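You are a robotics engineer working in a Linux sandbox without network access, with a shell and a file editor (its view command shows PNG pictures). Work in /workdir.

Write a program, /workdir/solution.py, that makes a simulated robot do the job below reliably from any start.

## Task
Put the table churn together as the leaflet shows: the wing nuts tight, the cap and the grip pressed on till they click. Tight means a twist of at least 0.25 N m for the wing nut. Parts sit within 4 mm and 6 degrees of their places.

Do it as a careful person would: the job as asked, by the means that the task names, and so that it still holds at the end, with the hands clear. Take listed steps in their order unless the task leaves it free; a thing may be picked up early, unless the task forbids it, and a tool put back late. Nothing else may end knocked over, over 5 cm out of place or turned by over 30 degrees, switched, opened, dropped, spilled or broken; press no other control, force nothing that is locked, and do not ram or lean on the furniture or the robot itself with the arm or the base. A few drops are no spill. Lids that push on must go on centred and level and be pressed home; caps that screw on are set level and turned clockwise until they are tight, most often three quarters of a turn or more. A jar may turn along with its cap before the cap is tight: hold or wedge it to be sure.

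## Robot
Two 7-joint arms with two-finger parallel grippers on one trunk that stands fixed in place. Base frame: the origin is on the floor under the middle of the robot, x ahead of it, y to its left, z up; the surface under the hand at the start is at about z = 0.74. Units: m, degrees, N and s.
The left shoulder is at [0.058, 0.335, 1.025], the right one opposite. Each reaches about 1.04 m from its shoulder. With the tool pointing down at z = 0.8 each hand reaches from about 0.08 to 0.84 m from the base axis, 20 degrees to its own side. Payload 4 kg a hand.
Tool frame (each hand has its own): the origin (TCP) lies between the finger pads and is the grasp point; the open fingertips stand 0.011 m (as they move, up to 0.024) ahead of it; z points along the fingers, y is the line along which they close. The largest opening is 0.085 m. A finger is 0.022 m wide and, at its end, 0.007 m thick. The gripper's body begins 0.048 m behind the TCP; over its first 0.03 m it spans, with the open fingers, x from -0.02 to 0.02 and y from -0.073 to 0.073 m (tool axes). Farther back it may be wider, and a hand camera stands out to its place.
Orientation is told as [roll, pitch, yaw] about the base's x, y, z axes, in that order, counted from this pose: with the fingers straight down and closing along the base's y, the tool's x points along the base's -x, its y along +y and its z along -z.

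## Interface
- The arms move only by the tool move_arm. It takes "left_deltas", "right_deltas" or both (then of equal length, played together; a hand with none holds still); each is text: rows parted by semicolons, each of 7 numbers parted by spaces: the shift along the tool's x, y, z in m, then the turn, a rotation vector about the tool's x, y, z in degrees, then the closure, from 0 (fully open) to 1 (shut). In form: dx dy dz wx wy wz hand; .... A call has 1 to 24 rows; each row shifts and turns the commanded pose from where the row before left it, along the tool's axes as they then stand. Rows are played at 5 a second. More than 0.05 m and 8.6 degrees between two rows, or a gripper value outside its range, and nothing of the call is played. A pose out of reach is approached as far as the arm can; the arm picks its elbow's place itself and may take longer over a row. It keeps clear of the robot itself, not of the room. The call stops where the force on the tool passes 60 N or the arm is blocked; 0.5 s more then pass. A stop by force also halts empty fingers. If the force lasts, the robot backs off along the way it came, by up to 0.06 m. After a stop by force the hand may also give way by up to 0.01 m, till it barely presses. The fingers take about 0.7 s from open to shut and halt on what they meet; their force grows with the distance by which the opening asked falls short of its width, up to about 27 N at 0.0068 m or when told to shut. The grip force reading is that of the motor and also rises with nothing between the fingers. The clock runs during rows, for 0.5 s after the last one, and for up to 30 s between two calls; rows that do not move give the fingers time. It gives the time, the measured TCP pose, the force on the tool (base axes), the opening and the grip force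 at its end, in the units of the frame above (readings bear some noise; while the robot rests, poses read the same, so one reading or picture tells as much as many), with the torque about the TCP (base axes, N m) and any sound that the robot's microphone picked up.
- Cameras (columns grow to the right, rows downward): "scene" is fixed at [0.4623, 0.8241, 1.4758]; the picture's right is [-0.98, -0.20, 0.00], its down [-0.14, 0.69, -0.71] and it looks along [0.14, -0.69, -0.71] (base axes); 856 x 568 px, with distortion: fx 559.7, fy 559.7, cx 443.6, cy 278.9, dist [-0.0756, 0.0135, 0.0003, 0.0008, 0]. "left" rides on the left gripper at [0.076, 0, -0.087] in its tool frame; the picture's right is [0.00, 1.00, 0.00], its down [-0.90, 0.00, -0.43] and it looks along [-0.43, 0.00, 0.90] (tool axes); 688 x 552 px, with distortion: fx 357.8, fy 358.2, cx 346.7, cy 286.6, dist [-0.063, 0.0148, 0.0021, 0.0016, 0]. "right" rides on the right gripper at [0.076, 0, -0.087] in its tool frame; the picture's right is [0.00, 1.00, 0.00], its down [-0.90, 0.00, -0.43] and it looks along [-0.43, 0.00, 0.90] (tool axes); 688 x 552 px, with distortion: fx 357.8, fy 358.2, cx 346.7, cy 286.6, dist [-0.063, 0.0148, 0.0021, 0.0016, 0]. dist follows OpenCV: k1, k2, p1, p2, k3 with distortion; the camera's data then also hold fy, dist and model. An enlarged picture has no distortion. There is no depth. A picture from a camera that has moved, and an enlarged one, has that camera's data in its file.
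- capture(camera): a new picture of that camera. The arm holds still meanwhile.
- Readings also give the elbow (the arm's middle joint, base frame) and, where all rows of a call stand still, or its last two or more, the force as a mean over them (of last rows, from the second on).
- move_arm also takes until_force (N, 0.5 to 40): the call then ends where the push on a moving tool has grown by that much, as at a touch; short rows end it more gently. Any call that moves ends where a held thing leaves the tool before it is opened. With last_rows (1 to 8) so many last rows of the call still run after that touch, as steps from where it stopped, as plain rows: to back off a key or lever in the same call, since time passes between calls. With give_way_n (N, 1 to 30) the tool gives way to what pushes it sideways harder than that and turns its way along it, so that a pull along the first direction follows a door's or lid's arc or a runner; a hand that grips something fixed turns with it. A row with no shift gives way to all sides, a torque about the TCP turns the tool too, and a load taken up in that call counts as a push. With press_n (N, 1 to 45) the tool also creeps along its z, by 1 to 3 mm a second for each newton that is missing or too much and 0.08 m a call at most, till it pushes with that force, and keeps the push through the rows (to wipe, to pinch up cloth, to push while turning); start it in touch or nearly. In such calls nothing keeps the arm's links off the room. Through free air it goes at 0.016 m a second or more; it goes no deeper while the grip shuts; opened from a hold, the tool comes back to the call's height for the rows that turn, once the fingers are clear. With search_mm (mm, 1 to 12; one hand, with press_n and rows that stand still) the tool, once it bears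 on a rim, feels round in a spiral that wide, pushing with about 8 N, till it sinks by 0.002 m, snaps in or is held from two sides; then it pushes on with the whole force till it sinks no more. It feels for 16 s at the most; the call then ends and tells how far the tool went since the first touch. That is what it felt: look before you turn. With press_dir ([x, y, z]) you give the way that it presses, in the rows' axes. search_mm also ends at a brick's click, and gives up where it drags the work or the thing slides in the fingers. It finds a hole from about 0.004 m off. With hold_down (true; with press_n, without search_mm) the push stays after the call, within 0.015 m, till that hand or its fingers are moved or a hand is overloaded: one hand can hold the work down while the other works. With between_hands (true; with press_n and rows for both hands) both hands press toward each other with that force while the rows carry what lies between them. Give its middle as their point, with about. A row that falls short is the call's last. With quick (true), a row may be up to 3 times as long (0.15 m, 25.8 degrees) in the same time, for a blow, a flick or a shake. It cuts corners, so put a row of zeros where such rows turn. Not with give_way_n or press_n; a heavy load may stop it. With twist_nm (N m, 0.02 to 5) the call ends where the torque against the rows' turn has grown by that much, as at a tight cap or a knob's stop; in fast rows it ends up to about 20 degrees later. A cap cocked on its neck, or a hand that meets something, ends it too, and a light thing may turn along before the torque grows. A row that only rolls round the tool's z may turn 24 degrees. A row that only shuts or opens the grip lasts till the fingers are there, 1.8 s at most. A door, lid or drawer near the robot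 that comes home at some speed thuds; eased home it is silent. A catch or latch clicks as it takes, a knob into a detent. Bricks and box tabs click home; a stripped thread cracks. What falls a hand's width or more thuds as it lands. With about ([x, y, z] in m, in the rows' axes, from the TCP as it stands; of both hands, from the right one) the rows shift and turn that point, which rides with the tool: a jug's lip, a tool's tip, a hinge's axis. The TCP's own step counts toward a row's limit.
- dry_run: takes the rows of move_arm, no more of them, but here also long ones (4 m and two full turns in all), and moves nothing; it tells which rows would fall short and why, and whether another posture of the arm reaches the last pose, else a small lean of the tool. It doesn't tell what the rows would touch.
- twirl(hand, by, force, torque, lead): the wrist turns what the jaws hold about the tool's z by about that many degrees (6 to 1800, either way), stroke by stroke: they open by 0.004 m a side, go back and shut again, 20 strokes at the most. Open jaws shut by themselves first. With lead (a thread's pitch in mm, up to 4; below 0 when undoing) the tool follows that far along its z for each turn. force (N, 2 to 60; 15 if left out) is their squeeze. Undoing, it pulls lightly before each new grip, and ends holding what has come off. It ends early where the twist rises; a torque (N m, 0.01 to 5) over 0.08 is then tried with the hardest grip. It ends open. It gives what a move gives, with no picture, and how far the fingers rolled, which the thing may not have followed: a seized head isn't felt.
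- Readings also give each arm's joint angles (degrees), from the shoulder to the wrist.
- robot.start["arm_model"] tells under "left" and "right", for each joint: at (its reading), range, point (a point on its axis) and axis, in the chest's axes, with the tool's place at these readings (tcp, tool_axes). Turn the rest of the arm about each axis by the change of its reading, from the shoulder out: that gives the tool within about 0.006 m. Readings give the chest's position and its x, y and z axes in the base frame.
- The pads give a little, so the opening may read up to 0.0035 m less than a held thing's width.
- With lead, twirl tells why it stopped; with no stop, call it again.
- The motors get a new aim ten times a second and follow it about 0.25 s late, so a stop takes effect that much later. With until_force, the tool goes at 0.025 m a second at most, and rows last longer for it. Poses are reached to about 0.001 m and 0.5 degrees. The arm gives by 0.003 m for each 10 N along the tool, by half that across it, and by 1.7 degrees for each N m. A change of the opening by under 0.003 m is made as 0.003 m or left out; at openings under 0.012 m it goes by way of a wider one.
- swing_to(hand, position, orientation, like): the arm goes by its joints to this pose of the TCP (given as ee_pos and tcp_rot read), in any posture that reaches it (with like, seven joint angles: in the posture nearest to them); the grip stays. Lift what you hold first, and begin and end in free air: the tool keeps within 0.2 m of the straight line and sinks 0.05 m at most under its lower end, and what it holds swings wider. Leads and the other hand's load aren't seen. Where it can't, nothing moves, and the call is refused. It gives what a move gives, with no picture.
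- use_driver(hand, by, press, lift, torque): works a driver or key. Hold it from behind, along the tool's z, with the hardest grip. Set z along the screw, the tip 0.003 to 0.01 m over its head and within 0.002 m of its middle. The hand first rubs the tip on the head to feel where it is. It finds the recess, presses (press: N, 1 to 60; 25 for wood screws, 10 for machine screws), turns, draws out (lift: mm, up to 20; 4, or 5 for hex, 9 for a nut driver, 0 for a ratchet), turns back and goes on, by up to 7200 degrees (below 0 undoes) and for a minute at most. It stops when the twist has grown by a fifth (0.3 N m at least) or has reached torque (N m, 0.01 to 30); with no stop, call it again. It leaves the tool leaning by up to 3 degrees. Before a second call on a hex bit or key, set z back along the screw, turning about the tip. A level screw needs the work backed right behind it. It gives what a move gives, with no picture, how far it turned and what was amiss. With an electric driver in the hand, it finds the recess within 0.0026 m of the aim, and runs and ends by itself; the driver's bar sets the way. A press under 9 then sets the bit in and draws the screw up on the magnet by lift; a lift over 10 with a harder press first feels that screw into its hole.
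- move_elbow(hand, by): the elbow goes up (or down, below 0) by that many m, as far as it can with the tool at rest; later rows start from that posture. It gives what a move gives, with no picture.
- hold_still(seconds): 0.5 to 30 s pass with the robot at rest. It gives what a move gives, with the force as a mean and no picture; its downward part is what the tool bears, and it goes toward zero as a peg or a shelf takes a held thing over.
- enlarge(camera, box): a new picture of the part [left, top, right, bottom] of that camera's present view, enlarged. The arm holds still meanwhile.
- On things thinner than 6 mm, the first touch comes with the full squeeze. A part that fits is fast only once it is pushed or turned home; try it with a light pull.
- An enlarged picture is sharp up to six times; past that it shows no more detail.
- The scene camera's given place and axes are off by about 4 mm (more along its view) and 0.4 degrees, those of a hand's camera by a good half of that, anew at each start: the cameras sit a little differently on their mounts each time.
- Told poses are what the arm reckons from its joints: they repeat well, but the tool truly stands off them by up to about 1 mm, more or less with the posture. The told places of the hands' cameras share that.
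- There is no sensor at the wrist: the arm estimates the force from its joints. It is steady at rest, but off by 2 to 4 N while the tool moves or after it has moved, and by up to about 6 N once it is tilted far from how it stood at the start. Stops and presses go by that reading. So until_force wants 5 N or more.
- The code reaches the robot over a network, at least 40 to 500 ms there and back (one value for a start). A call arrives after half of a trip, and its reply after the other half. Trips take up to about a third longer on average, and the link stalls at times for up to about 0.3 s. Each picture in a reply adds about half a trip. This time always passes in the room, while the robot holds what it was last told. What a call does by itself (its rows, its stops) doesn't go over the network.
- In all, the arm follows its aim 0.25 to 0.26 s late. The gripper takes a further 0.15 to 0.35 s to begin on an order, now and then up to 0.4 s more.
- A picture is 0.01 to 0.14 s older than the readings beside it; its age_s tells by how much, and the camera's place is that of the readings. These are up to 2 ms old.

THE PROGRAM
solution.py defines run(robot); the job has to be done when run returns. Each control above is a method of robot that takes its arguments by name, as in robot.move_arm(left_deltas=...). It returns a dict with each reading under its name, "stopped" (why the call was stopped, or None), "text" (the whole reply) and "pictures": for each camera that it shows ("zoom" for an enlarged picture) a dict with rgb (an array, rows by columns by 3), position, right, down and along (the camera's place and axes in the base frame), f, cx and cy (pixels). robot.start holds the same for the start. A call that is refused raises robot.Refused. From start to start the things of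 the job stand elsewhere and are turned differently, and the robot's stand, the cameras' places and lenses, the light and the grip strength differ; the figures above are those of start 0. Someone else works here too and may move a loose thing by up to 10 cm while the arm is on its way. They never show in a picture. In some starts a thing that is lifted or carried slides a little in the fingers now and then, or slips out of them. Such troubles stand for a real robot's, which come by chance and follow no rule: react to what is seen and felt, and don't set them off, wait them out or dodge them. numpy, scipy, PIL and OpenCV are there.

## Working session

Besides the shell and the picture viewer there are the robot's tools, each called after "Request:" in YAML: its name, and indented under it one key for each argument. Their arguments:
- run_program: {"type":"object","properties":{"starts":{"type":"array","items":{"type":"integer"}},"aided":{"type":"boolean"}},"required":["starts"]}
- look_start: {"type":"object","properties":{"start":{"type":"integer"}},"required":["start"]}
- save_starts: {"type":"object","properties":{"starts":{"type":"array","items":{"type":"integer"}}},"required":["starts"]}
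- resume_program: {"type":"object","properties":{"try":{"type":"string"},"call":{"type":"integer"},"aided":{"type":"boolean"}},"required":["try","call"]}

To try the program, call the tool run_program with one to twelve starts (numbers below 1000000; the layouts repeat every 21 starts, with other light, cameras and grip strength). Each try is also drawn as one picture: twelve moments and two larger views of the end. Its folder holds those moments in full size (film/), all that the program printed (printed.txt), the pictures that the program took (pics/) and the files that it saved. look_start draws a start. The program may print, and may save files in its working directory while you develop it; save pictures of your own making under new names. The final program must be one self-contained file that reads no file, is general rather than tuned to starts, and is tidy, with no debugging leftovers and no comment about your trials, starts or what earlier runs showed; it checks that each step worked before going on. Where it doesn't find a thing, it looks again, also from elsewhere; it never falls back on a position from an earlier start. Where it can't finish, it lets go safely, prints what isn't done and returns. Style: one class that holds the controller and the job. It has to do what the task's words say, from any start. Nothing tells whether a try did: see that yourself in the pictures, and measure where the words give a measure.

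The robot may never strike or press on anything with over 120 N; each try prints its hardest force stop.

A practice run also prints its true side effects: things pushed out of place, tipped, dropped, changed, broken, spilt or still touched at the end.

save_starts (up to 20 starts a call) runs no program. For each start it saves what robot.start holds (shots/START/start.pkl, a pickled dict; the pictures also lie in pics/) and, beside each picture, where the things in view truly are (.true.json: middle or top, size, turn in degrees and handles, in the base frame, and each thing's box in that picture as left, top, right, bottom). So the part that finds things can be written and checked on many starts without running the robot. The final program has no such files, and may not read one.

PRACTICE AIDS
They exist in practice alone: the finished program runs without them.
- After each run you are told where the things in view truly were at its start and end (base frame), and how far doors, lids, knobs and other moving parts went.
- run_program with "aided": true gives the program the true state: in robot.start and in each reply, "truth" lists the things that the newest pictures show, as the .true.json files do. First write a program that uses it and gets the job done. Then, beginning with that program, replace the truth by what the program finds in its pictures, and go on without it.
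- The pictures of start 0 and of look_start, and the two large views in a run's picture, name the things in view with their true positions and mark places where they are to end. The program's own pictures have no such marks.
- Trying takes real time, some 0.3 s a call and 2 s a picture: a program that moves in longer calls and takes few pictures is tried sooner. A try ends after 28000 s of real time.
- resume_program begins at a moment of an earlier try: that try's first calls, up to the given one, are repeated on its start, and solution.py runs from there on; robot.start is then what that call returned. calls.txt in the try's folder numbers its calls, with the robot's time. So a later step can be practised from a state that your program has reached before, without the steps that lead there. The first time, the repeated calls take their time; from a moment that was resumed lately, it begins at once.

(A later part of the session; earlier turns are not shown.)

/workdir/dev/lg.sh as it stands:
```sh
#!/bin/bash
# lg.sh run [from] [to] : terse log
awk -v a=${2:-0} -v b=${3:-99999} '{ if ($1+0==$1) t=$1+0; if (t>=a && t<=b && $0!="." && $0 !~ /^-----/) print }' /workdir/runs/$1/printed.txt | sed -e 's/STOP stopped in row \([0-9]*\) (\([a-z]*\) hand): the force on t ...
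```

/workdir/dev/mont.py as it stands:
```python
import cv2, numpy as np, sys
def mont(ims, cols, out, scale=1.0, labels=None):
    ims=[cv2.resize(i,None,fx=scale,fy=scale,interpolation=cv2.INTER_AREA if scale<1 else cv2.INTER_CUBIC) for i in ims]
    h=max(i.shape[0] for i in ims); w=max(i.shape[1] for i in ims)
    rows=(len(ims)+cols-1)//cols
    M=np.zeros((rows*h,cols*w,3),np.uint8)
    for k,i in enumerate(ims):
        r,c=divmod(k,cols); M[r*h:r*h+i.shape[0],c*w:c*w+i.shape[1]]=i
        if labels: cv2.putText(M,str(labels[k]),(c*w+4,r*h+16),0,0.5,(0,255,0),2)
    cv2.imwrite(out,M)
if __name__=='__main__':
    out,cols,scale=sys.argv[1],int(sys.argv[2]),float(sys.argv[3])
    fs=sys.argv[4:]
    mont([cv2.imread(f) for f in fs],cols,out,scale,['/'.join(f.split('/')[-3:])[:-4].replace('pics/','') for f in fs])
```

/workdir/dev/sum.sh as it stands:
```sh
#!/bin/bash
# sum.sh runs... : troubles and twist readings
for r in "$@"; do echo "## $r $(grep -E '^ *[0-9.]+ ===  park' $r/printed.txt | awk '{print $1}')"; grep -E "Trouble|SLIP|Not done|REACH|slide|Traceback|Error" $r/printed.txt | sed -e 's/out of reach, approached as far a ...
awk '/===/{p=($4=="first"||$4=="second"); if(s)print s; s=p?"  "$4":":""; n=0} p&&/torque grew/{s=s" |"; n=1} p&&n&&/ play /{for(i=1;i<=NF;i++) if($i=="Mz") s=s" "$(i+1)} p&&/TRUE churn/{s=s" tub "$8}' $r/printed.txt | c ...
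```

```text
truly, at the end (base frame, m): churn tub middle [0.536, 0.072, 0.825], turned 106.0 degrees; cream can middle [0.537, 0.072, 0.806], turned -11.0 degrees; dasher middle [0.538, 0.072, 0.84], turned 14.0 degrees; can lid middle [0.537, 0.072, 0.864], turned -96.0 degrees; red bridge middle [0.537, 0.072, 0.889], turned -73.0 degrees; black crank middle [0.512, 0.065, 0.918], turned -165.0 degrees; wing nut middle [0.562, -0.018, 0.906], turned -50.0 degrees; wing nut middle [0.509, 0.161, 0.906], turned 144.0 degrees; shaft cap middle [0.538, 0.072, 0.92], turned 12.0 degrees; wooden grip middle [0.484, 0.058, 0.934], turned -8.0 degrees; cream can tray middle [0.628, 0.414, 0.747], turned -94.0 degrees; crank tray middle [0.62, -0.167, 0.747], turned -77.0 degrees
------------------------------------------------------------------------------------------------------------------------------------------------------------------------------------------------------------------------------------------------------------------------------------------------------------------------------------------------------------------------------------------------------------------------------------------------------------------------------------------------------------------------------------------------------------------------------------------------------------------------------------------------------------------------------------------------------------------------------------------------------------------------------------------------------------------------------------------------------------------------------------------------------------------------------------------------------------------------------------------------------------------------------------------------------------------------------------------------------------------------------------------------------------------------------------------------------------------------------------------------------------------------------------------------------------------------------------------------------------------------------------------------------------------------------------------------------------------------------------------------------------------------------------------------------------------------------------------------------------------------------------------------------------------------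---------------------------------------------------------------------------------------------------------------------------------------------------------------------------------------------------------------------------------------------------------------------------------------------------------------------------------------------------------------------------------------------------------------------------------------------------------------------------------------------------------------------------------------------------------------------------------------------------------------------------------------------------------------------------------------------------------------------------------------------------------------------------------------------------------------------------------------------------------------------------------------------------------------------------

start 106: the program ran to its end; ended at 877 s after 503 calls; force stops 0; side effects: none; picture: runs/029_start106/film.png
truly, at the start (base frame, m): churn tub middle [0.564, 0.096, 0.825], turned -174.0 degrees; cream can middle [0.615, 0.417, 0.796], turned -87.0 degrees; dasher middle [0.545, 0.318, 0.826], turned -67.0 degrees; can lid middle [0.47, 0.412, 0.757], turned -87.0 degrees; red bridge middle [0.536, -0.15, 0.751], turned 5.0 degrees; black crank middle [0.463, -0.292, 0.766], turned 31.0 degrees; wing nut middle [0.626, -0.213, 0.754], turned -15.0 degrees; wing nut middle [0.632, -0.278, 0.754], turned 15.0 degrees; shaft cap middle [0.499, -0.215, 0.752], turned -162.0 degrees; wooden grip middle [0.547, -0.286, 0.767], turned -85.0 degrees; crank tray middle [0.542, -0.22, 0.747], turned -85.0 degrees; cream can tray middle [0.547, 0.368, 0.747], turned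 -87.0 degrees
truly, at the end (base frame, m): churn tub middle [0.513, 0.045, 0.825], turned -176.0 degrees; cream can middle [0.514, 0.046, 0.806], turned -102.0 degrees; dasher middle [0.513, 0.047, 0.84], turned 4.0 degrees; can lid middle [0.513, 0.047, 0.864], turned -85.0 degrees; red bridge middle [0.513, 0.046, 0.889], turned 4.0 degrees; black crank middle [0.515, 0.021, 0.918], turned -85.0 degrees; wing nut middle [0.606, 0.051, 0.906], turned -46.0 degrees; wing nut middle [0.42, 0.04, 0.906], turned 148.0 degrees; shaft cap middle [0.513, 0.047, 0.92], turned -105.0 degrees; wooden grip middle [0.518, -0.008, 0.934], turned 2.0 degrees; cream can tray middle [0.547, 0.368, 0.747], turned -87.0 degrees; crank tray middle [0.542, -0.22, 0.747], turned -85.0 degrees
-------------------------------------------------------------------------------------------------------------------------------------------------------------------------------------------------------------------------------------------------------------------------------------------------------------------------------------------------------------------------------------------------------------------------------------------------------------------------------------------------------------------------------------------------------------------------------------------------------------------------------------------------------------------------------------------------------------------------------------------------------------------------------------------------------------------------------------------------------------------------------------------------------------------------------------------------------------------------------------------------------------------------------------------------------------------------------------------------------------------------------------------------------------------------------------------------------------------------------------------------------------------------------------------------------------------------------------------------------------------------------------------------------------------------------------------------------------------------------------------------------------------------------------------------------------------------------------------------------------------------------------------------------------------------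--------------------------------------------------------------------------------------------------------------------------------------------------------------------------------------------------------------------------------------------------------------------------------------------------------------------------------------------------------------------------------------------------------------------------------------------------------------------------------------------------------------------------------------------------------------------------------------------------------------------------------------------------------------------------------------------------------------------------------------------------------------------------------------------------------------------------------------------------------------------------------------------------------------------------

start 107: the program ran to its end; ended at 966 s after 543 calls; force stops 0; side effects: none; picture: runs/029_start107/film.png
truly, at the start (base frame, m): churn tub middle [0.566, 0.099, 0.825], turned -152.0 degrees; cream can middle [0.645, 0.42, 0.796], turned -109.0 degrees; dasher middle [0.543, 0.354, 0.826], turned -89.0 degrees; can lid middle [0.509, 0.47, 0.757], turned -109.0 degrees; red bridge middle [0.573, -0.09, 0.751], turned -2.0 degrees; black crank middle [0.489, -0.184, 0.766], turned -84.0 degrees; wing nut middle [0.656, -0.162, 0.754], turned -22.0 degrees; wing nut middle [0.654, -0.228, 0.754], turned 8.0 degrees; shaft cap middle [0.571, -0.16, 0.752], turned -92.0 degrees; wooden grip middle [0.55, -0.223, 0.756], turned -3.0 degrees; cream can tray middle [0.564, 0.4, 0.747], turned -109.0 degrees; crank tray middle [0.571, -0.16, 0.747], turned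 -92.0 degrees
truly, at the end (base frame, m): churn tub middle [0.522, 0.103, 0.825], turned 148.0 degrees; cream can middle [0.521, 0.103, 0.806], turned -157.0 degrees; dasher middle [0.521, 0.103, 0.84], turned -122.0 degrees; can lid middle [0.521, 0.103, 0.864], turned -94.0 degrees; red bridge middle [0.521, 0.102, 0.889], turned -32.0 degrees; black crank middle [0.508, 0.082, 0.918], turned -121.0 degrees; wing nut middle [0.601, 0.054, 0.906], turned -55.0 degrees; wing nut middle [0.443, 0.152, 0.906], turned -40.0 degrees; shaft cap middle [0.521, 0.103, 0.92], turned 171.0 degrees; wooden grip middle [0.492, 0.057, 0.934], turned 130.0 degrees; cream can tray middle [0.564, 0.4, 0.747], turned -109.0 degrees; crank tray middle [0.572, -0.16, 0.747], turned -91.0 degrees
-------------------------------------------------------------------------------------------------------------------------------------------------------------------------------------------------------------------------------------------------------------------------------------------------------------------------------------------------------------------------------------------------------------------------------------------------------------------------------------------------------------------------------------------------------------------------------------------------------------------------------------------------------------------------------------------------------------------------------------------------------------------------------------------------------------------------------------------------------------------------------------------------------------------------------------------------------------------------------------------------------------------------------------------------------------------------------------------------------------------------------------------------------------------------------------------------------------------------------------------------------------------------------------------------------------------------------------------------------------------------------------------------------------------------------------------------------------------------------------------------------------------------------------------------------------------------------------------------------------------------------------------------------------------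--------------------------------------------------------------------------------------------------------------------------------------------------------------------------------------------------------------------------------------------------------------------------------------------------------------------------------------------------------------------------------------------------------------------------------------------------------------------------------------------------------------------------------------------------------------------------------------------------------------------------------------------------------------------------------------------------------------------------------------------------------------------------------------------------------------------------------------------------------------------------------------------------------------------------------

start 108: the program ran to its end; ended at 908 s after 511 calls; force stops 0; side effects: none; picture: runs/029_start108/film.png
truly, at the start (base frame, m): churn tub middle [0.565, 0.016, 0.825], turned 74.0 degrees; cream can middle [0.605, 0.39, 0.796], turned -77.0 degrees; dasher middle [0.553, 0.281, 0.826], turned -57.0 degrees; can lid middle [0.463, 0.361, 0.757], turned -77.0 degrees; red bridge middle [0.562, -0.195, 0.751], turned -2.0 degrees; black crank middle [0.463, -0.301, 0.766], turned 177.0 degrees; wing nut middle [0.644, -0.268, 0.754], turned -22.0 degrees; wing nut middle [0.641, -0.334, 0.754], turned 8.0 degrees; shaft cap middle [0.574, -0.261, 0.752], turned 26.0 degrees; wooden grip middle [0.557, -0.331, 0.767], turned -92.0 degrees; crank tray middle [0.559, -0.265, 0.747], turned -92.0 degrees; cream can tray middle [0.547, 0.331, 0.747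], turned -77.0 degrees
truly, at the end (base frame, m): churn tub middle [0.554, 0.008, 0.825], turned 68.0 degrees; cream can middle [0.555, 0.008, 0.806], turned -9.0 degrees; dasher middle [0.556, 0.008, 0.84], turned 66.0 degrees; can lid middle [0.556, 0.008, 0.864], turned -70.0 degrees; red bridge middle [0.556, 0.009, 0.889], turned -112.0 degrees; black crank middle [0.533, 0.018, 0.918], turned 157.0 degrees; wing nut middle [0.52, -0.078, 0.906], turned -61.0 degrees; wing nut middle [0.589, 0.095, 0.906], turned 135.0 degrees; shaft cap middle [0.556, 0.008, 0.92], turned 86.0 degrees; wooden grip middle [0.506, 0.029, 0.934], turned -16.0 degrees; cream can tray middle [0.547, 0.331, 0.747], turned -77.0 degrees; crank tray middle [0.559, -0.265, 0.747], turned -92.0 degrees
--------------------------------------------------------------------------------------------------------------------------------------------------------------------------------------------------------------------------------------------------------------------------------------------------------------------------------------------------------------------------------------------------------------------------------------------------------------------------------------------------------------------------------------------------------------------------------------------------------------------------------------------------------------------------------------------------------------------------------------------------------------------------------------------------------------------------------------------------------------------------------------------------------------------------------------------------------------------------------------------------------------------------------------------------------------------------------------------------------------------------------------------------------------------------------------------------------------------------------------------------------------------------------------------------------------------------------------------------------------------------------------------------------------------------------------------------------------------------------------------------------------------------------------------------------------------------------------------------------------------------------------------------------------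-------------------------------------------------------------------------------------------------------------------------------------------------------------------------------------------------------------------------------------------------------------------------------------------------------------------------------------------------------------------------------------------------------------------------------------------------------------------------------------------------------------------------------------------------------------------------------------------------------------------------------------------------------------------------------------------------------------------------------------------------------------------------------------------------------------------------------------------------------------------------------------------------------------------------------------

start 109: the program ran to its end; ended at 807 s after 456 calls; force stops 0; side effects: none; picture: runs/029_start109/film.png
truly, at the start (base frame, m): churn tub middle [0.42, -0.063, 0.825], turned -45.0 degrees; cream can middle [0.614, 0.262, 0.796], turned -87.0 degrees; dasher middle [0.544, 0.163, 0.826], turned -67.0 degrees; can lid middle [0.482, 0.28, 0.757], turned -172.0 degrees; red bridge middle [0.594, -0.308, 0.751], turned -17.0 degrees; black crank middle [0.48, -0.358, 0.766], turned 53.0 degrees; wing nut middle [0.655, -0.4, 0.754], turned -37.0 degrees; wing nut middle [0.636, -0.463, 0.754], turned -7.0 degrees; shaft cap middle [0.552, -0.395, 0.752], turned -171.0 degrees; wooden grip middle [0.555, -0.438, 0.767], turned -107.0 degrees; crank tray middle [0.574, -0.375, 0.747], turned -107.0 degrees
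truly, at the end (base frame, m): churn tub middle [0.43, -0.053, 0.825], turned -57.0 degrees; cream can middle [0.43, -0.053, 0.806], turned -141.0 degrees; dasher middle [0.43, -0.053, 0.84], turned 31.0 degrees; can lid middle [0.43, -0.053, 0.864], turned -168.0 degrees; red bridge middle [0.43, -0.052, 0.889], turned -57.0 degrees; black crank middle [0.408, -0.067, 0.918], turned -148.0 degrees; wing nut middle [0.481, -0.13, 0.906], turned -71.0 degrees; wing nut middle [0.379, 0.025, 0.906], turned 132.0 degrees; shaft cap middle [0.43, -0.053, 0.92], turned -47.0 degrees; wooden grip middle [0.383, -0.082, 0.934], turned -18.0 degrees; crank tray middle [0.574, -0.375, 0.747], turned -107.0 degrees; cream can tray middle [0.546, 0.214, 0.747], turned -87.0 degrees
------------------------------------------------------------------------------------------------------------------------------------------------------------------------------------------------------------------------------------------------------------------------------------------------------------------------------------------------------------------------------------------------------------------------------------------------------------------------------------------------------------------------------------------------------------------------------------------------------------------------------------------------------------------------------------------------------------------------------------------------------------------------------------------------------------------------------------------------------------------------------------------------------------------------------------------------------------------------------------------------------------------------------------------------------------------------------------------------------------------------------------------------------------------------------------------------------------------------------------------------------------------------------------------------------------------------------------------------------------------------------------------------------------------------------------------------------------------------------------------------------------------------------------------------------------------------------------------------------------------------------------------------------------------------------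---------------------------------------------------------------------------------------------------------------------------------------------------------------------------------------------------------------------------------------------------------------------------------------------------------------------------------------------------------------------------------------------------------------------------------------------------------------------------------------------------------------------------------------------------------------------------------------------------------------------------------------------------------------------------------------------------------------------------------------------------------------------------------------------------------------------------------------------------------------------------------------------------------------------

start 110: the program ran to its end; ended at 1104 s after 538 calls; force stops 0; side effects: none; picture: runs/029_start110/film.png
truly, at the start (base frame, m): churn tub middle [0.638, 0.023, 0.825], turned 30.0 degrees; cream can middle [0.661, 0.374, 0.796], turned -84.0 degrees; dasher middle [0.597, 0.271, 0.826], turned -64.0 degrees; can lid middle [0.517, 0.361, 0.757], turned -84.0 degrees; red bridge middle [0.622, -0.2, 0.751], turned 10.0 degrees; black crank middle [0.545, -0.308, 0.766], turned -66.0 degrees; wing nut middle [0.718, -0.254, 0.754], turned -10.0 degrees; wing nut middle [0.73, -0.319, 0.754], turned 20.0 degrees; shaft cap middle [0.634, -0.269, 0.752], turned -80.0 degrees; wooden grip middle [0.629, -0.331, 0.756], turned 145.0 degrees; cream can tray middle [0.597, 0.321, 0.747], turned -84.0 degrees
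truly, at the end (base frame, m): churn tub middle [0.548, -0.013, 0.825], turned 40.0 degrees; cream can middle [0.549, -0.013, 0.806], turned -42.0 degrees; dasher middle [0.549, -0.013, 0.84], turned -139.0 degrees; can lid middle [0.549, -0.013, 0.864], turned -70.0 degrees; red bridge middle [0.548, -0.013, 0.889], turned -139.0 degrees; black crank middle [0.533, 0.007, 0.918], turned 130.0 degrees; wing nut middle [0.619, 0.047, 0.906], turned -56.0 degrees; wing nut middle [0.477, -0.074, 0.906], turned 120.0 degrees; shaft cap middle [0.549, -0.013, 0.92], turned 174.0 degrees; wooden grip middle [0.514, 0.029, 0.934], turned 130.0 degrees; cream can tray middle [0.597, 0.321, 0.747], turned -84.0 degrees; crank tray middle [0.634, -0.269, 0.747], turned -80.0 degrees
---------------------------------------------------------------------------------------------------------------------------------------------------------------------------------------------------------------------------------------------------------------------------------------------------------------------------------------------------------------------------------------------------------------------------------------------------------------------------------------------------------------------------------------------------------------------------------------------------------------------------------------------------------------------------------------------------------------------------------------------------------------------------------------------------------------------------------------------------------------------------------------------------------------------------------------------------------------------------------------------------------------------------------------------------------------------------------------------------------------------------------------------------------------------------------------------------------------------------------------------------------------------------------------------------------------------------------------------------------------------------------------------------------------------------------------------------------------------------------------------------------------------------------------------------------------------------------------------------------------------------------------------------------------------------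------------------------------------------------------------------------------------------------------------------------------------------------------------------------------------------------------------------------------------------------------------------------------------------------------------------------------------------------------------------------------------------------------------------------------------------------------------------------------------------------------------------------------------------------------------------------------------------------------------------------------------------------------------------------------------------------------------------------------------------------------------------------------------------------------------------------------------------------------------------------------------------------------------------------
```

```bash
cd /workdir && dev/sum.sh runs/029_* ; ls runs/029_start101 | grep -v -E '^(f|v|m)[0-9]+\.' ; ls runs/029_start101/film
```

```text
## runs/029_start100 1094.3
Trouble: the first nut is no longer where it was
  first: | -0.07 0.30 0.57 0.55 0.59
  second: | -0.14 0.36 0.51 0.54 0.70
## runs/029_start101 882.0
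 23.6 slide right [551. -74.7 740.6] y89.1 l0.0 -> [541. -74.7 740.6] y89.1 l0.0 strain 0.006 -> 0.000
  first: | 0.13 0.46 0.60 0.62 0.72
  second: | 0.15 0.37 0.56 0.78 0.84 0.67
## runs/029_start102 1013.6
 9.9 slide left [643. 107.4 739. ] y12.8 l0.0 -> [543. 97.4 739. ] y-37.2 l0.0 strain 0.134 -> 0.000
 49.3 slide left [570.9 111.2 739.1] y-16.4 l0.0 -> [550.9 101.2 739.1] y-41.4 l0.0 strain 0.053 -> 0.000
 76.0 slide left [549. 111. 739.2] y-35.4 l0.0 -> [539. 101. 739.2] y-35.4 l0.0 strain 0.011 -> 0.000
Trouble: the first nut is no longer where it was
  first: | 0.07 0.47 0.56 0.59 0.73
  second: | -0.01 0.22 0.21 0.33 0.46 0.62 0.68 0.83
## runs/029_start103 1066.3
 16.8 slide right [588.9 -64.6 739.9] y18.4 l0.0 -> [558.9 -54.6 739.9] y18.4 l0.0 strain 0.034 -> 0.000
  first: | 0.10 0.35 0.41 0.80 0.67 0.61 0.69
  second: | 0.11 0.35 0.37 0.66 0.84
## runs/029_start104 856.8
 23.5 slide right [696.8 -37.1 741.8] y126.0 l0.0 -> [596.8 2.9 741.8] y126.0 l0.0 strain 0.099 -> 0.000
  first: | 0.05 0.11 0.08 0.04 0.07 0.07 0.04 0.01 -0.02 | -0.03 0.04 0.16 0.30 0.52 0.64
  second: | -0.20 0.18 0.31 0.27 0.41 0.53 0.64
## runs/029_start105 882.1
 12.8 slide left [628.7 126.7 744.5] y102.2 l0.0 -> [538.7 66.7 744.5] y102.2 l0.0 strain 0.097 -> 0.000
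 125.1 SLIP can since shut 1.5 tcp [681.4 493.8 950.5] y26.3 l0.3 F [ 0.7 -0.6 0.8] Mz -0.11 o 0.0 J [-27, 57, -44, 42, 36, 89, 153] grip 31
Trouble: the left arm stopped: stopped in row 4 (left hand): the held thing left the tool; the commanded pose is now the measured one
  first: | -0.20 0.23 0.48 0.55 0.61
  second: | -0.06 0.38 0.34 0.44 0.69
## runs/029_start106 872.4
 9.9 slide left [564.8 94.1 740.9] y5.8 l0.0 -> [514.8 44.1 740.9] y5.8 l0.0 strain 0.061 -> 0.000
  first: | 0.25 0.14 0.20 0.26 0.14 0.02 0.01 0.14 0.15 0.12 0.12 0.14 0.11 0.15 0.12 0.11 -0.08 | 0.08 0.17 0.21 0.30 0.24 0.35 0.53 0.50 0.51 0.63 0.53
  second: | 0.18 0.25 0.04 0.27 0.22 0.04 0.15 0.20 0.23 0.00 0.10 0.12 0.12 | 0.03 0.25 0.22 0.23 0.22 0.30 0.42 0.33 0.55 0.49 0.62 0.80
## runs/029_start107 960.7
 11.5 slide left [562. 98.6 744.2] y27.8 l0.0 -> [522. 88.6 744.2] y-22.2 l0.0 strain 0.074 -> 0.000
 32.3 REACH left hand : row 1 (row 1: the arm can't take that pose from this posture; 
 51.8 slide left [534.5 101.2 744.5] y-7.2 l0.0 -> [524.5 101.2 744.5] y-32.2 l0.0 strain 0.030 -> 0.000
Trouble: the lid is no longer where it was
  first: | 0.01 0.10 0.35 0.55 0.50 0.68
  second: | -0.09 0.15 0.10 0.34 0.38 0.68
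## runs/029_start108 902.9
 10.5 slide left [562.3 17.8 743.1] y73.1 l0.0 -> [552.3 7.8 743.1] y73.1 l0.0 strain 0.013 -> 0.000
 352.6 SLIP first nut since shut 1.5 tcp [ 642.1 -332.9 915.5] y-172.5 l0.2 F [-1.1 -0.9 -1. ] Mz -0.10 o 0.0 J [-13, 46, -28, 66, 20, 72, -
Trouble: the right arm stopped: stopped in row 5 (right hand): the held thing left the tool; the commanded pose is now the measured one
  first: | -0.30 -0.08 0.00 0.01 -0.02 0.20 0.20 0.16 0.32 0.41 0.44
  second: | -0.30 -0.04 -0.01 0.16 0.34 0.48 0.42
## runs/029_start109 802.8
  first: | -0.06 0.30 0.57 0.66
  second: | 0.00 0.23 0.36 0.48 0.64 0.67 0.39 0.75
## runs/029_start110 1098.3
 11.6 slide left [638.8 22. 736.7] y30.1 l0.0 -> [548.8 -18. 736.7] y30.1 l0.0 strain 0.092 -> 0.000
 60.4 slide right [546. -3.7 740.6] y41.8 l0.0 -> [546. -13.7 740.6] y41.8 l0.0 strain 0.004 -> 0.000
  first: | 0.00 0.41 0.30 0.19 0.35 0.39 0.52 0.60 0.62 0.76
  second: | 0.00 0.22 0.37 0.61 0.65 0.72
calls.txt
film
film.png
pics
printed.txt
solution.py
00_0s.png
01_31s.png
02_70s.png
03_96s.png
04_137s.png
05_205s.png
06_296s.png
07_370s.png
08_458s.png
09_567s.png
10_773s.png
11_886s.png
```

View /workdir/runs/029_start101/film.png

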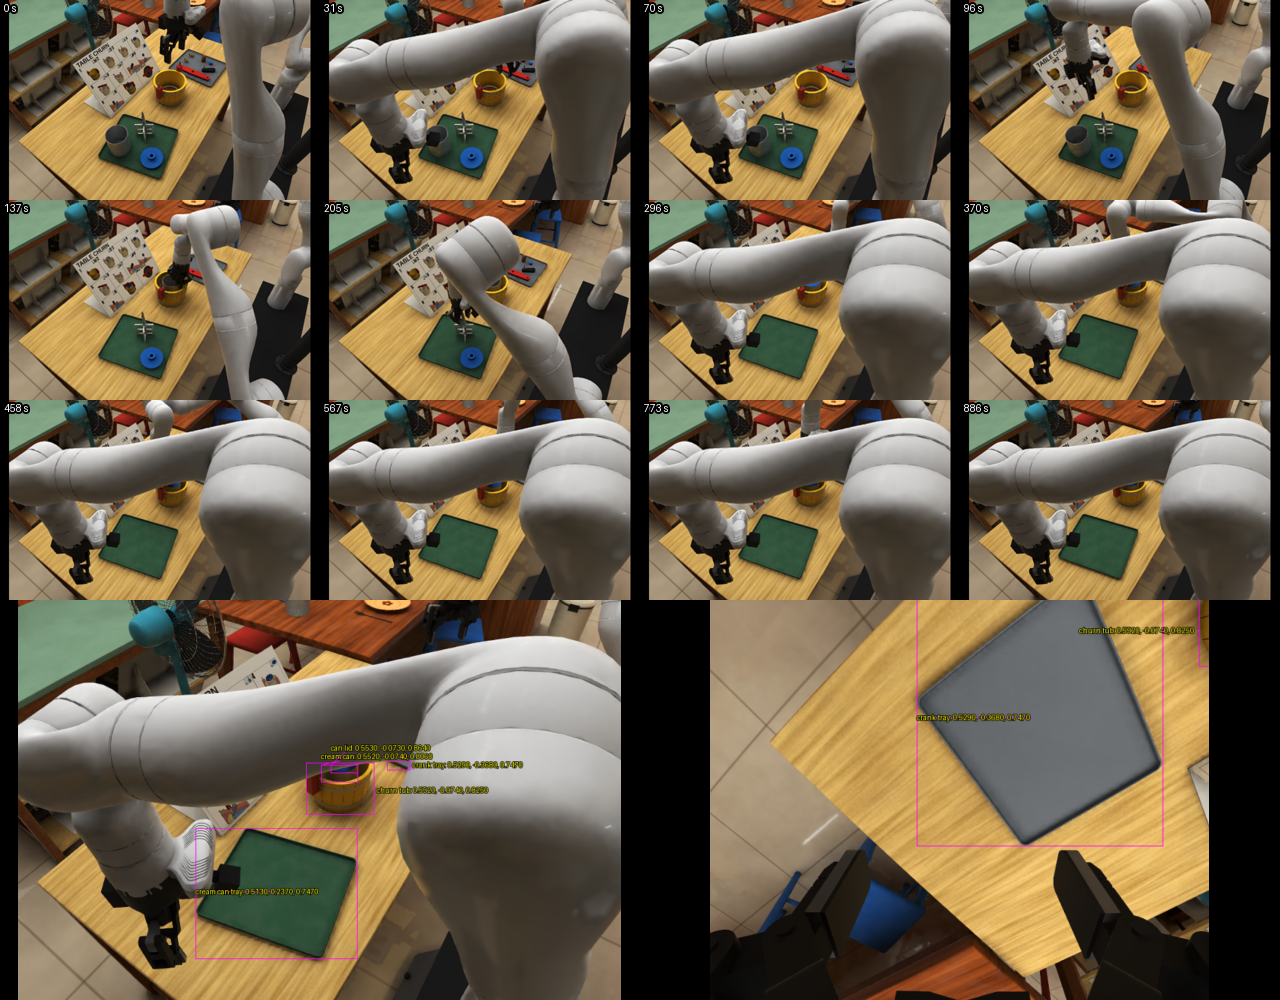

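```bash
cd /workdir && ls runs/029_start101/pics | tail -8; W=200 dev/lg.sh runs/029_start101 820 890 | tail -30; python3 dev/mont.py view/a.png 2 1 $(ls runs/029_start101/pics/*.png | tail -4)
```

```text
521_right.json
521_right.png
522_zoom.json
522_zoom.png
534_right.json
534_right.png
535_zoom.json
535_zoom.pngawk: fatal: cannot open file `/workdir/runs/runs/029_start101/printed.txt' for reading: No such file or directory
```

View /workdir/view/a.png

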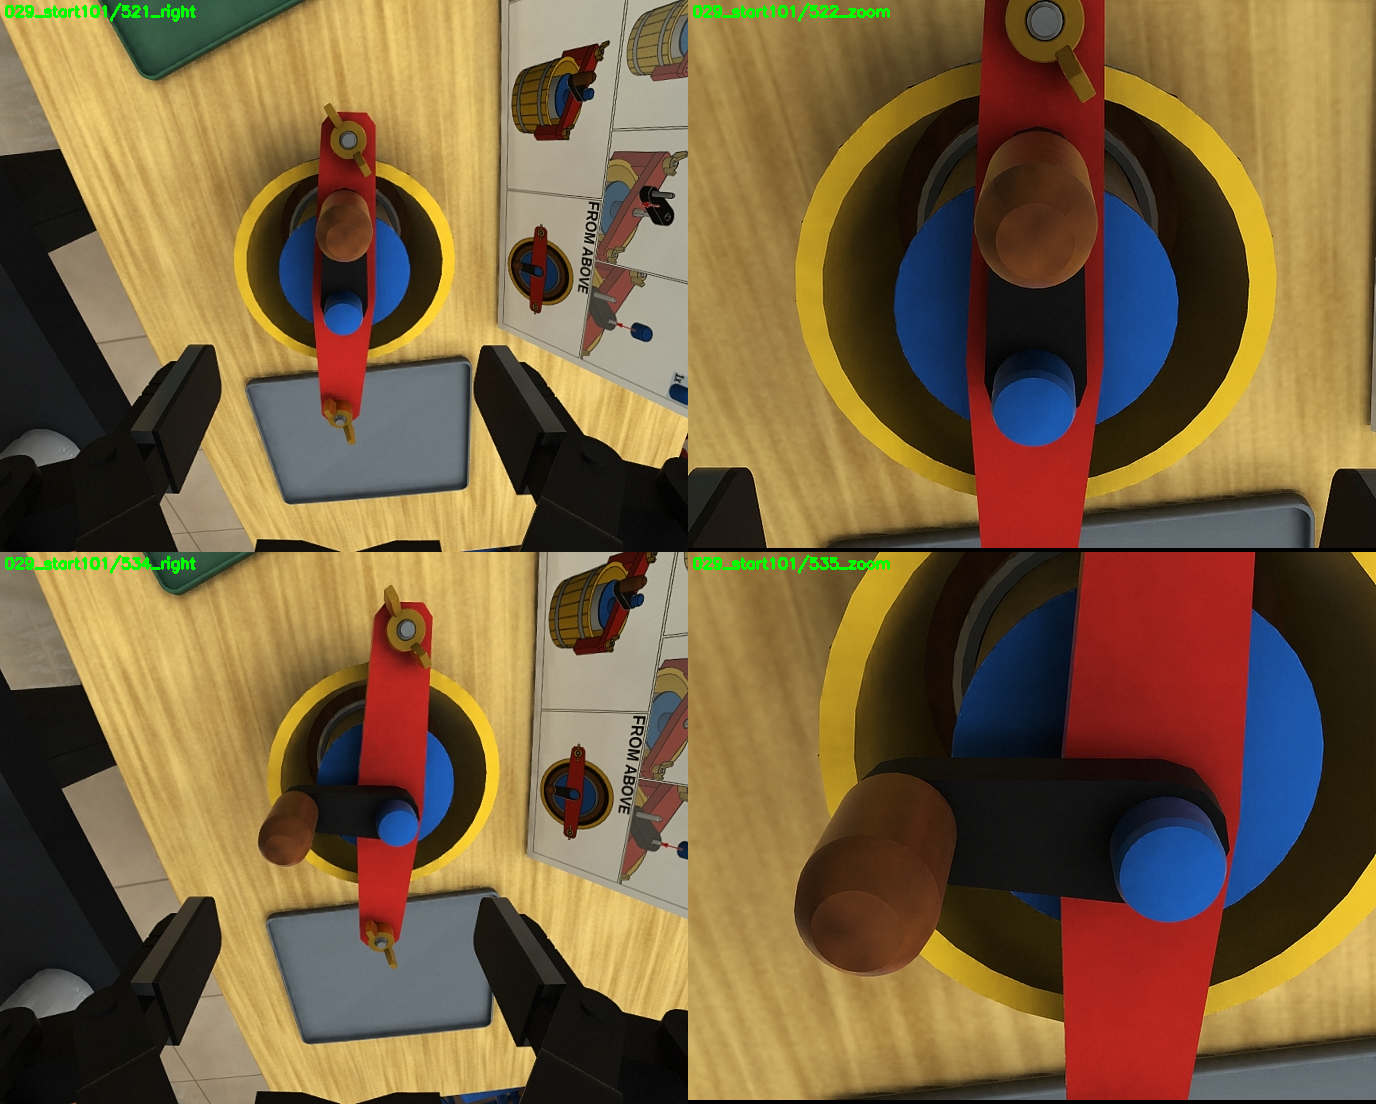

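```bash
cd /workdir && cp -r src dev/src_v5 && awk 'length>120{n++} END{print n" lines >120"}' dev/sol.py && for f in src/*.py; do awk -v f=$f 'length>120{print f":"NR": "length}' $f; done | tr '\n' ' '; python3 -m pyflakes dev/sol.py 2>&1 | head; python3 -m black --version 2>&1 | head -1; python3 - <<'EOF'
import ast,re
s=open('/workdir/dev/sol.py').read(); t=ast.parse(s)
names=[n.name for n in ast.walk(t) if isinstance(n,ast.FunctionDef)]+[x.id for n in t.body if isinstance(n,ast.Assign) for tt in n.targets for x in ast.walk(tt) if isinstance(x,ast.Name)]
print('used once or never:',[(n,len(re.findall(r'\b'+n+r'\b',s))-1) for n in names if len(re.findall(r'\b'+n+r'\b',s))<2])
print('no docstring:',[n.name for n in ast.walk(t) if isinstance(n,ast.FunctionDef) and not ast.get_docstring(n) and n.end_lineno-n.lineno>3])
EOF
```

```text
47 lines >120
src/a_geometry.py:124: 131 src/b_parts.py:14: 131 src/b_parts.py:31: 121 src/b_parts.py:78: 132 src/b_parts.py:129: 130 src/b_parts.py:134: 127 src/b_parts.py:135: 130 src/b_parts.py:168: 123 src/b_parts.py:200: 121 src/b_parts.py:215: 130 src/b_parts.py:222: 125 src/b_parts.py:224: 130 src/b_parts.py:236: 122 src/c_vision.py:29: 124 src/c_vision.py:96: 123 src/c_vision.py:212: 122 src/c_vision.py:267: 138 src/c_vision.py:268: 121 src/c_vision.py:270: 131 src/c_vision.py:275: 127 src/d_job.py:82: 126 src/d_job.py:100: 126 src/d_job.py:138: 135 src/d_job.py:216: 121 src/d_job.py:217: 127 src/d_job.py:250: 121 src/d_job.py:279: 126 src/d_job.py:309: 144 src/d_job.py:445: 125 src/d_job.py:487: 125 src/d_job.py:530: 134 src/d_job.py:539: 123 src/d_job.py:540: 126 src/d_job.py:555: 147 src/d_job.py:564: 129 src/d_job.py:596: 127 src/d_job.py:627: 127 src/d_job.py:630: 126 src/d_job.py:652: 124 src/d_job.py:668: 136 src/d_job.py:670: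 134 src/d_job.py:726: 128 src/d_job.py:774: 128 src/d_job.py:789: 130 src/d_job.py:853: 130 src/d_job.py:861: 143 src/d_job.py:875: 128 
python3.13: No module named pyflakes
python3.13: No module named black
used once or never: [('__init__', 0)]
no docstring: ['shape', '__init__', 'see_tub', 'seat_cost', 'run', 'cost']
```

```bash
cd /workdir && for r in runs/029_*; do echo "$r: $(grep -E 'HEARD' $r/printed.txt | awk '{$2="";print}' | tr -s ' ' | tr '\n' ';' | cut -c1-200)"; done; W=170 dev/lg.sh 029_start107 28 36; grep -h "fit#" runs/029_*/printed.txt | awk '{k=$4; s=$5; if($4=="bridged"||$4=="shaft"){k=$4"_"$5; s=$6}; n[k]++; if(s<0.45)lo[k]++; if(!(k in m)||s<m[k])m[k]=s; t[k]+=s} END{for(k in n) printf "%s n=%d mean=%.2f min=%.2f under.45=%d\n",k,n[k],t[k]/n[k],m[k],lo[k]}'
```

```text
runs/029_start100: 898.9 snap;1056.3 snap;
runs/029_start101: 787.8 snap;850.9 snap;
runs/029_start102: 829.1 snap;981.2 snap;
runs/029_start103: 884.9 snap;1028.3 snap;
runs/029_start104: 780.6 snap;823.8 snap;
runs/029_start105: 792.5 snap;845.8 snap;
runs/029_start106: 781.6 snap;840.6 snap;
runs/029_start107: 802.2 snap;928.2 snap;
runs/029_start108: 805.0 snap;852.8 snap;
runs/029_start109: 714.5 snap;769.3 snap;
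runs/029_start110: 921.9 snap;1061.3 snap;
 28.8 lower from [0. -0.2 94.2] to [0.4 0.4 -1.2] tcp [494.2 124.4 857.6] y-107.5 l0.2 F [2. -1.2 2.3] Mz 0.08 o 40.0 J [32, 34, 10, 95, -7, 50, -90]
 30.1 shut tcp [494.3 123.5 857.9] y-108.2 l0.9 F [1.3 -2.3 1.2] Mz -0.34 o 10.9 J [32, 34, 10, 96, -7, 48, -90]
 32.3 REACH left hand out of reach, approached as far as the arm can: row 1 (row 1: the arm can't take that pose from this posture; 
can n=97 mean=0.65 min=0.35 under.45=6
cap n=84 mean=0.67 min=0.45 under.45=0
bridged_tub n=114 mean=0.73 min=0.10 under.45=3
tub n=255 mean=0.80 min=0.07 under.45=5
nut n=96 mean=0.80 min=0.00 under.45=2
shaft_end n=22 mean=0.68 min=0.31 under.45=3
lid n=57 mean=0.85 min=0.01 under.45=1
stud n=22 mean=0.96 min=0.88 under.45=0
dasher n=86 mean=0.66 min=0.32 under.45=6
crank n=90 mean=0.84 min=0.72 under.45=0
bridge n=57 mean=0.87 min=0.16 under.45=2
grip n=54 mean=0.74 min=0.65 under.45=0
```

```bash
cd /workdir && for r in runs/029_*; do grep -n "fit#" $r/printed.txt | awk -v r=${r#runs/029_start} '{s=$6; if($5=="bridged"||$5=="shaft")s=$7; if($1 !~ /:$/){s=$5; if($4=="bridged"||$4=="shaft")s=$6}; if(s<0.45){print r, $0}}' | tr -s ' ' | cut -c1-170; done; cat dev/fv.py
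```

```text
100 5: 4.7 fit#1 v1 tub 0.10 [518.4 -21.1 740.4] y24.7 l0.0 moved [-0. -0.2 0.1] [-0. -0. -0.1]
100 6: 4.7 fit#2 v1 tub 0.11 [434.3 -34.1 740.6] y149.1 l0.0 moved [-0.2 -0.1 0.1] [-0. 0. -0.]
100 125: 374.5 fit#49 v52 nut 0.00 [ 568.2 -256.7 743.7] y171.2 l0.0 moved [ 0.2 -0.2 -0.4] [-0. -0. 0.8]
101 77: 227.4 fit#38 v32 dasher 0.33 [542.4 -71.9 770.2] y90.8 l0.4 moved [-0.2 0.3 0.1] [ 0.2 -0.3 -0.1]
101 222: 674.1 fit#66 v64 bridged tub 0.12 [547. -81.4 739.8] y88.1 l0.0 moved [-7.7 -7.5 -0.2] [ 0. -0. 1.4]
102 11: 42.3 fit#4 v4 tub 0.07 [551.5 98.6 740. ] y-35.8 l0.0 moved [-0.2 -0.3 0. ] [ 0. 0. -0.6]
102 74: 216.4 fit#35 v33 dasher 0.32 [531.9 140.3 922.1] y49.1 l0.5 moved [ 0.5 -0.5 -0.5] [-0.2 -0.4 1. ]
102 140: 341.2 fit#55 v56 nut 0.00 [ 705.6 -269.9 744.4] y176.5 l0.0 moved [ 0. 0.4 -0.1] [ 0. 0. -0.6]
103 65: 184.6 fit#33 v28 dasher 0.42 [560.3 -53.4 919.2] y105.5 l3.9 moved [ 3.9 -0. 3.1] [ 0.1 -3.8 -0. ]
103 66: 184.6 fit#34 v28 dasher 0.38 [557.9 -58.1 920.5] y105.4 l0.8 moved [-0.6 0.1 1.4] [0.2 0.9 0.2]
103 67: 184.6 fit#35 v28 dasher 0.38 [557.9 -58.1 920.5] y105.4 l0.8 moved [-0.6 0.1 1.4] [0.2 0.9 0.2]
103 215: 577.2 fit#61 v57 bridged tub 0.10 [551.9 -52. 740. ] y10.6 l0.0 moved [-6.1 5.6 -0.5] [ 0. 0. -4.3]
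105 248: 731.7 fit#70 v73 shaft end 0.31 [537.8 71.5 759.1] y22.4 l0.1 moved [ 1. -1.9 -0.2] [-0.1 0. 6.8]
106 39: 110.6 fit#19 v18 can 0.44 [533.2 82.8 920.6] y-10.2 l0.6 moved [ 0.4 0.6 -0.1] [-0.3 0.2 0.8]
106 125: 303.3 fit#48 v47 bridge 0.20 [513.9 45. 948.9] y-54.9 l1.8 moved [ 0.2 -0.3 3.8] [-0. 2. 0.8]
107 12: 44.0 fit#4 v4 tub 0.38 [535.9 99.3 740.5] y-14.0 l0.0 moved [4.9 9.5 0.5] [0. 0. 5.9]
107 22: 84.5 fit#9 v9 tub 0.40 [524.7 105.4 742.9] y-30.0 l0.0 moved [ 3.4 5.1 -1.6] [-0. 0. 0.1]
107 49: 164.7 fit#22 v23 can 0.42 [525.4 58. 919. ] y-45.1 l1.0 moved [-0.9 -0.7 2.8] [0.9 0.1 0. ]
107 54: 167.3 fit#27 v25 can 0.44 [520.6 103. 922.8] y-44.4 l0.4 moved [-0.2 -0. -0.5] [ 0.1 -0. -0.7]
107 55: 167.3 fit#28 v25 can 0.44 [520.6 103. 922.8] y-44.4 l0.4 moved [-0.2 -0. -0.5] [ 0.1 -0. -0.7]
107 87: 271.0 fit#40 v40 lid 0.01 [508.3 468.4 744.7] y0.0 l0.0 moved [-0. -0.3 0.2] [-0. -0. -0.3]
108 75: 217.1 fit#37 v32 dasher 0.42 [565.4 20.5 754.6] y74.4 l11.7 moved [ 3.6 3.2 -17. ] [ 8.4 -8.1 3.3]
108 114: 300.0 fit#51 v46 bridge 0.16 [552.4 2.2 922.2] y71.6 l0.7 moved [-5.5 0.3 13.4] [-0. 0.6 0.1]
109 45: 110.8 fit#23 v19 can 0.42 [429.1 -70.6 750.1] y-43.0 l5.7 moved [ 5.4 -4.3 -16. ] [-3.8 -4.3 1.9]
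109 220: 629.2 fit#62 v61 bridged tub 0.13 [425.5 -61.2 741.2] y133.1 l0.0 moved [-2.9 -6.1 0.2] [-0. 0. -1.1]
109 236: 661.8 fit#68 v68 shaft end 0.39 [431.8 -53.4 756.8] y33.7 l0.1 moved [ 0.1 -0.7 -0.6] [-0. -0.2 0.6]
110 45: 169.5 fit#21 v21 can 0.35 [542. 31.4 920. ] y44.8 l0.9 moved [-2.8 -0.5 2.8] [ 0.6 0.1 -1.3]
110 249: 823.5 fit#74 v76 shaft end 0.44 [545.5 -16.6 756.8] y40.1 l0.2 moved [-0.1 -0.4 -0.6] [-0.2 -0. -0.1]
# fv.py cols run:n,n ... : the saved fit drawings
import sys,cv2,numpy as np
ims=[]
for a in sys.argv[2:]:
    run,ns=a.split(':')
    for n in ns.split(','):
        im=cv2.imread('/workdir/runs/%s/f%03d.jpg'%(run,int(n))); im=cv2.resize(im,(520,417),interpolation=cv2.INTER_AREA); cv2.putText(im,n,(5,25),0,.8,(0,255,255),2); ims.append(im)
c=int(sys.argv[1])
while len(ims)%c: ims.append(ims[0]*0)
cv2.imwrite('/workdir/view/a.png',np.vstack([np.hstack(ims[k:k+c]) for k in range(0,len(ims),c)]))
```

```bash
cd /workdir && python3 dev/fv.py 3 029_start101:38 029_start102:35 029_start105:70 029_start109:68 029_start110:21,74 029_start103:35 029_start108:37 029_start109:23; for x in "105 725 745" "101 222 232" "108 213 222" "109 106 116"; do set -- $x; echo "# $1"; W=150 dev/lg.sh 029_start$1 $2 $3; done
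```

```text
# 105
 725.7 lower from [-0.2 0.1 62.3] to [-0.1 0.3 0.1] tcp [540.2 -234.1 770.4] y-46.3 l0.4 F [-0.8 0.1 1.9] Mz 0.05 o 45.9 J [-9, 50, -34, 96, 38, 45, 9
 727.7 shut tcp [540.3 -234.3 770.5] y-46.3 l0.4 F [-0.7 0.1 2.5] Mz 0.04 o 28.1 J [-9, 50, -34, 96, 38, 45, 90]
 731.7 fit#68 v71 crank 0.76 [509.6 40.5 936.7] y107.6 l0.9 moved [0.5 0.9 0.4] [-0. 0.4 -1.2]
 731.7 fit#69 v72 bridged tub 0.68 [537. 71.3 740.1] y105.8 l0.0 moved [0.2 0.3 -0.5] [0. -0. -0.5]
 731.7 fit#70 v73 shaft end 0.31 [537.8 71.5 759.1] y22.4 l0.1 moved [1. -1.9 -0.2] [-0.1 0. 6.8]
 735.0 fit#71 v74 crank 0.73 [537.6 70.8 934.9] y112.1 l0.5 moved [-0.1 0.3 -0.4] [-0.1 -0. -0.1]
 738.8 touch 9
 741.4 touch 3
 742.7 lower from [-0.1 0.4 38.5] to [0.8 0. 6.2] tcp [537.3 70.9 922.5] y-68.7 l0.5 F [-0.8 -0.1 1.2] Mz 0.05 o 28.1 J [28, 52, -32, 53, 25, 80, 57]
# 101
 227.4 fit#36 v31 tub 0.79 [542.6 -72. 740.1] y90.9 l0.0 moved [-0. -0.1 0.1] [0. 0. -0.]
 227.4 fit#37 v32 dasher 0.68 [542.4 -71.5 759.3] y91.0 l0.0 moved [0.2 0.9 1.2] [0. 0. 0.1]
 227.4 fit#38 v32 dasher 0.33 [542.4 -71.9 770.2] y90.8 l0.4 moved [-0.2 0.3 0.1] [0.2 -0.3 -0.1]
 227.4 === fit lid real 398 cpu 67
# 108
 217.1 fit#35 v31 tub 0.79 [552.4 8.2 740.2] y71.5 l0.0 moved [-0.2 -0.1 -0. ] [-0. 0. 0.]
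 217.1 fit#36 v32 dasher 0.48 [554.7 8.3 758.6] y75.3 l0.5 moved [1.7 0.4 0.4] [0.5 -0.2 3.7]
 217.1 fit#37 v32 dasher 0.42 [565.4 20.5 754.6] y74.4 l11.7 moved [3.6 3.2 -17. ] [8.4 -8.1 3.3]
 217.1 === fit lid real 367 cpu 67
# 109
 110.8 fit#21 v18 tub 0.85 [419.7 -63. 739.9] y135.1 l0.0 moved [-0.2 -0.3 0.1] [-0. -0. -0.]
 110.8 fit#22 v19 can 0.61 [419.5 -63.4 755.1] y-44.4 l0.4 moved [0.1 -0.5 1.2] [0.2 0.3 0.5]
 110.8 fit#23 v19 can 0.42 [429.1 -70.6 750.1] y-43.0 l5.7 moved [5.4 -4.3 -16. ] [-3.8 -4.3 1.9]
 110.8 === fit dasher real 153 cpu 23
 115.0 search v20 dasher 0.9s 0.60 [544.9 163.3 743.3] y23.0 l0.0 | 0.34 [552.2 163.3 743.2] y17.6 l0.0
 115.0 search v20 dasher 1.1s 0.19 [513.1 199.3 769.8] y-66.8 l89.0 | 0.19 [504.5 120.1 772.2] y18.2 l90.1
 115.0 search v20 dasher 1.3s 0.60 [544.7 163.2 743.4] y23.0 l0.0 | 0.32 [552.4 163.1 743.1] y7.7 l0.0
 115.0 search v20 dasher 5.1s 0.19 [558. 213.9 771.9] y-71.3 l89.7 | 0.17 [589.7 145.7 773.6] y-164.6 l90.6
```

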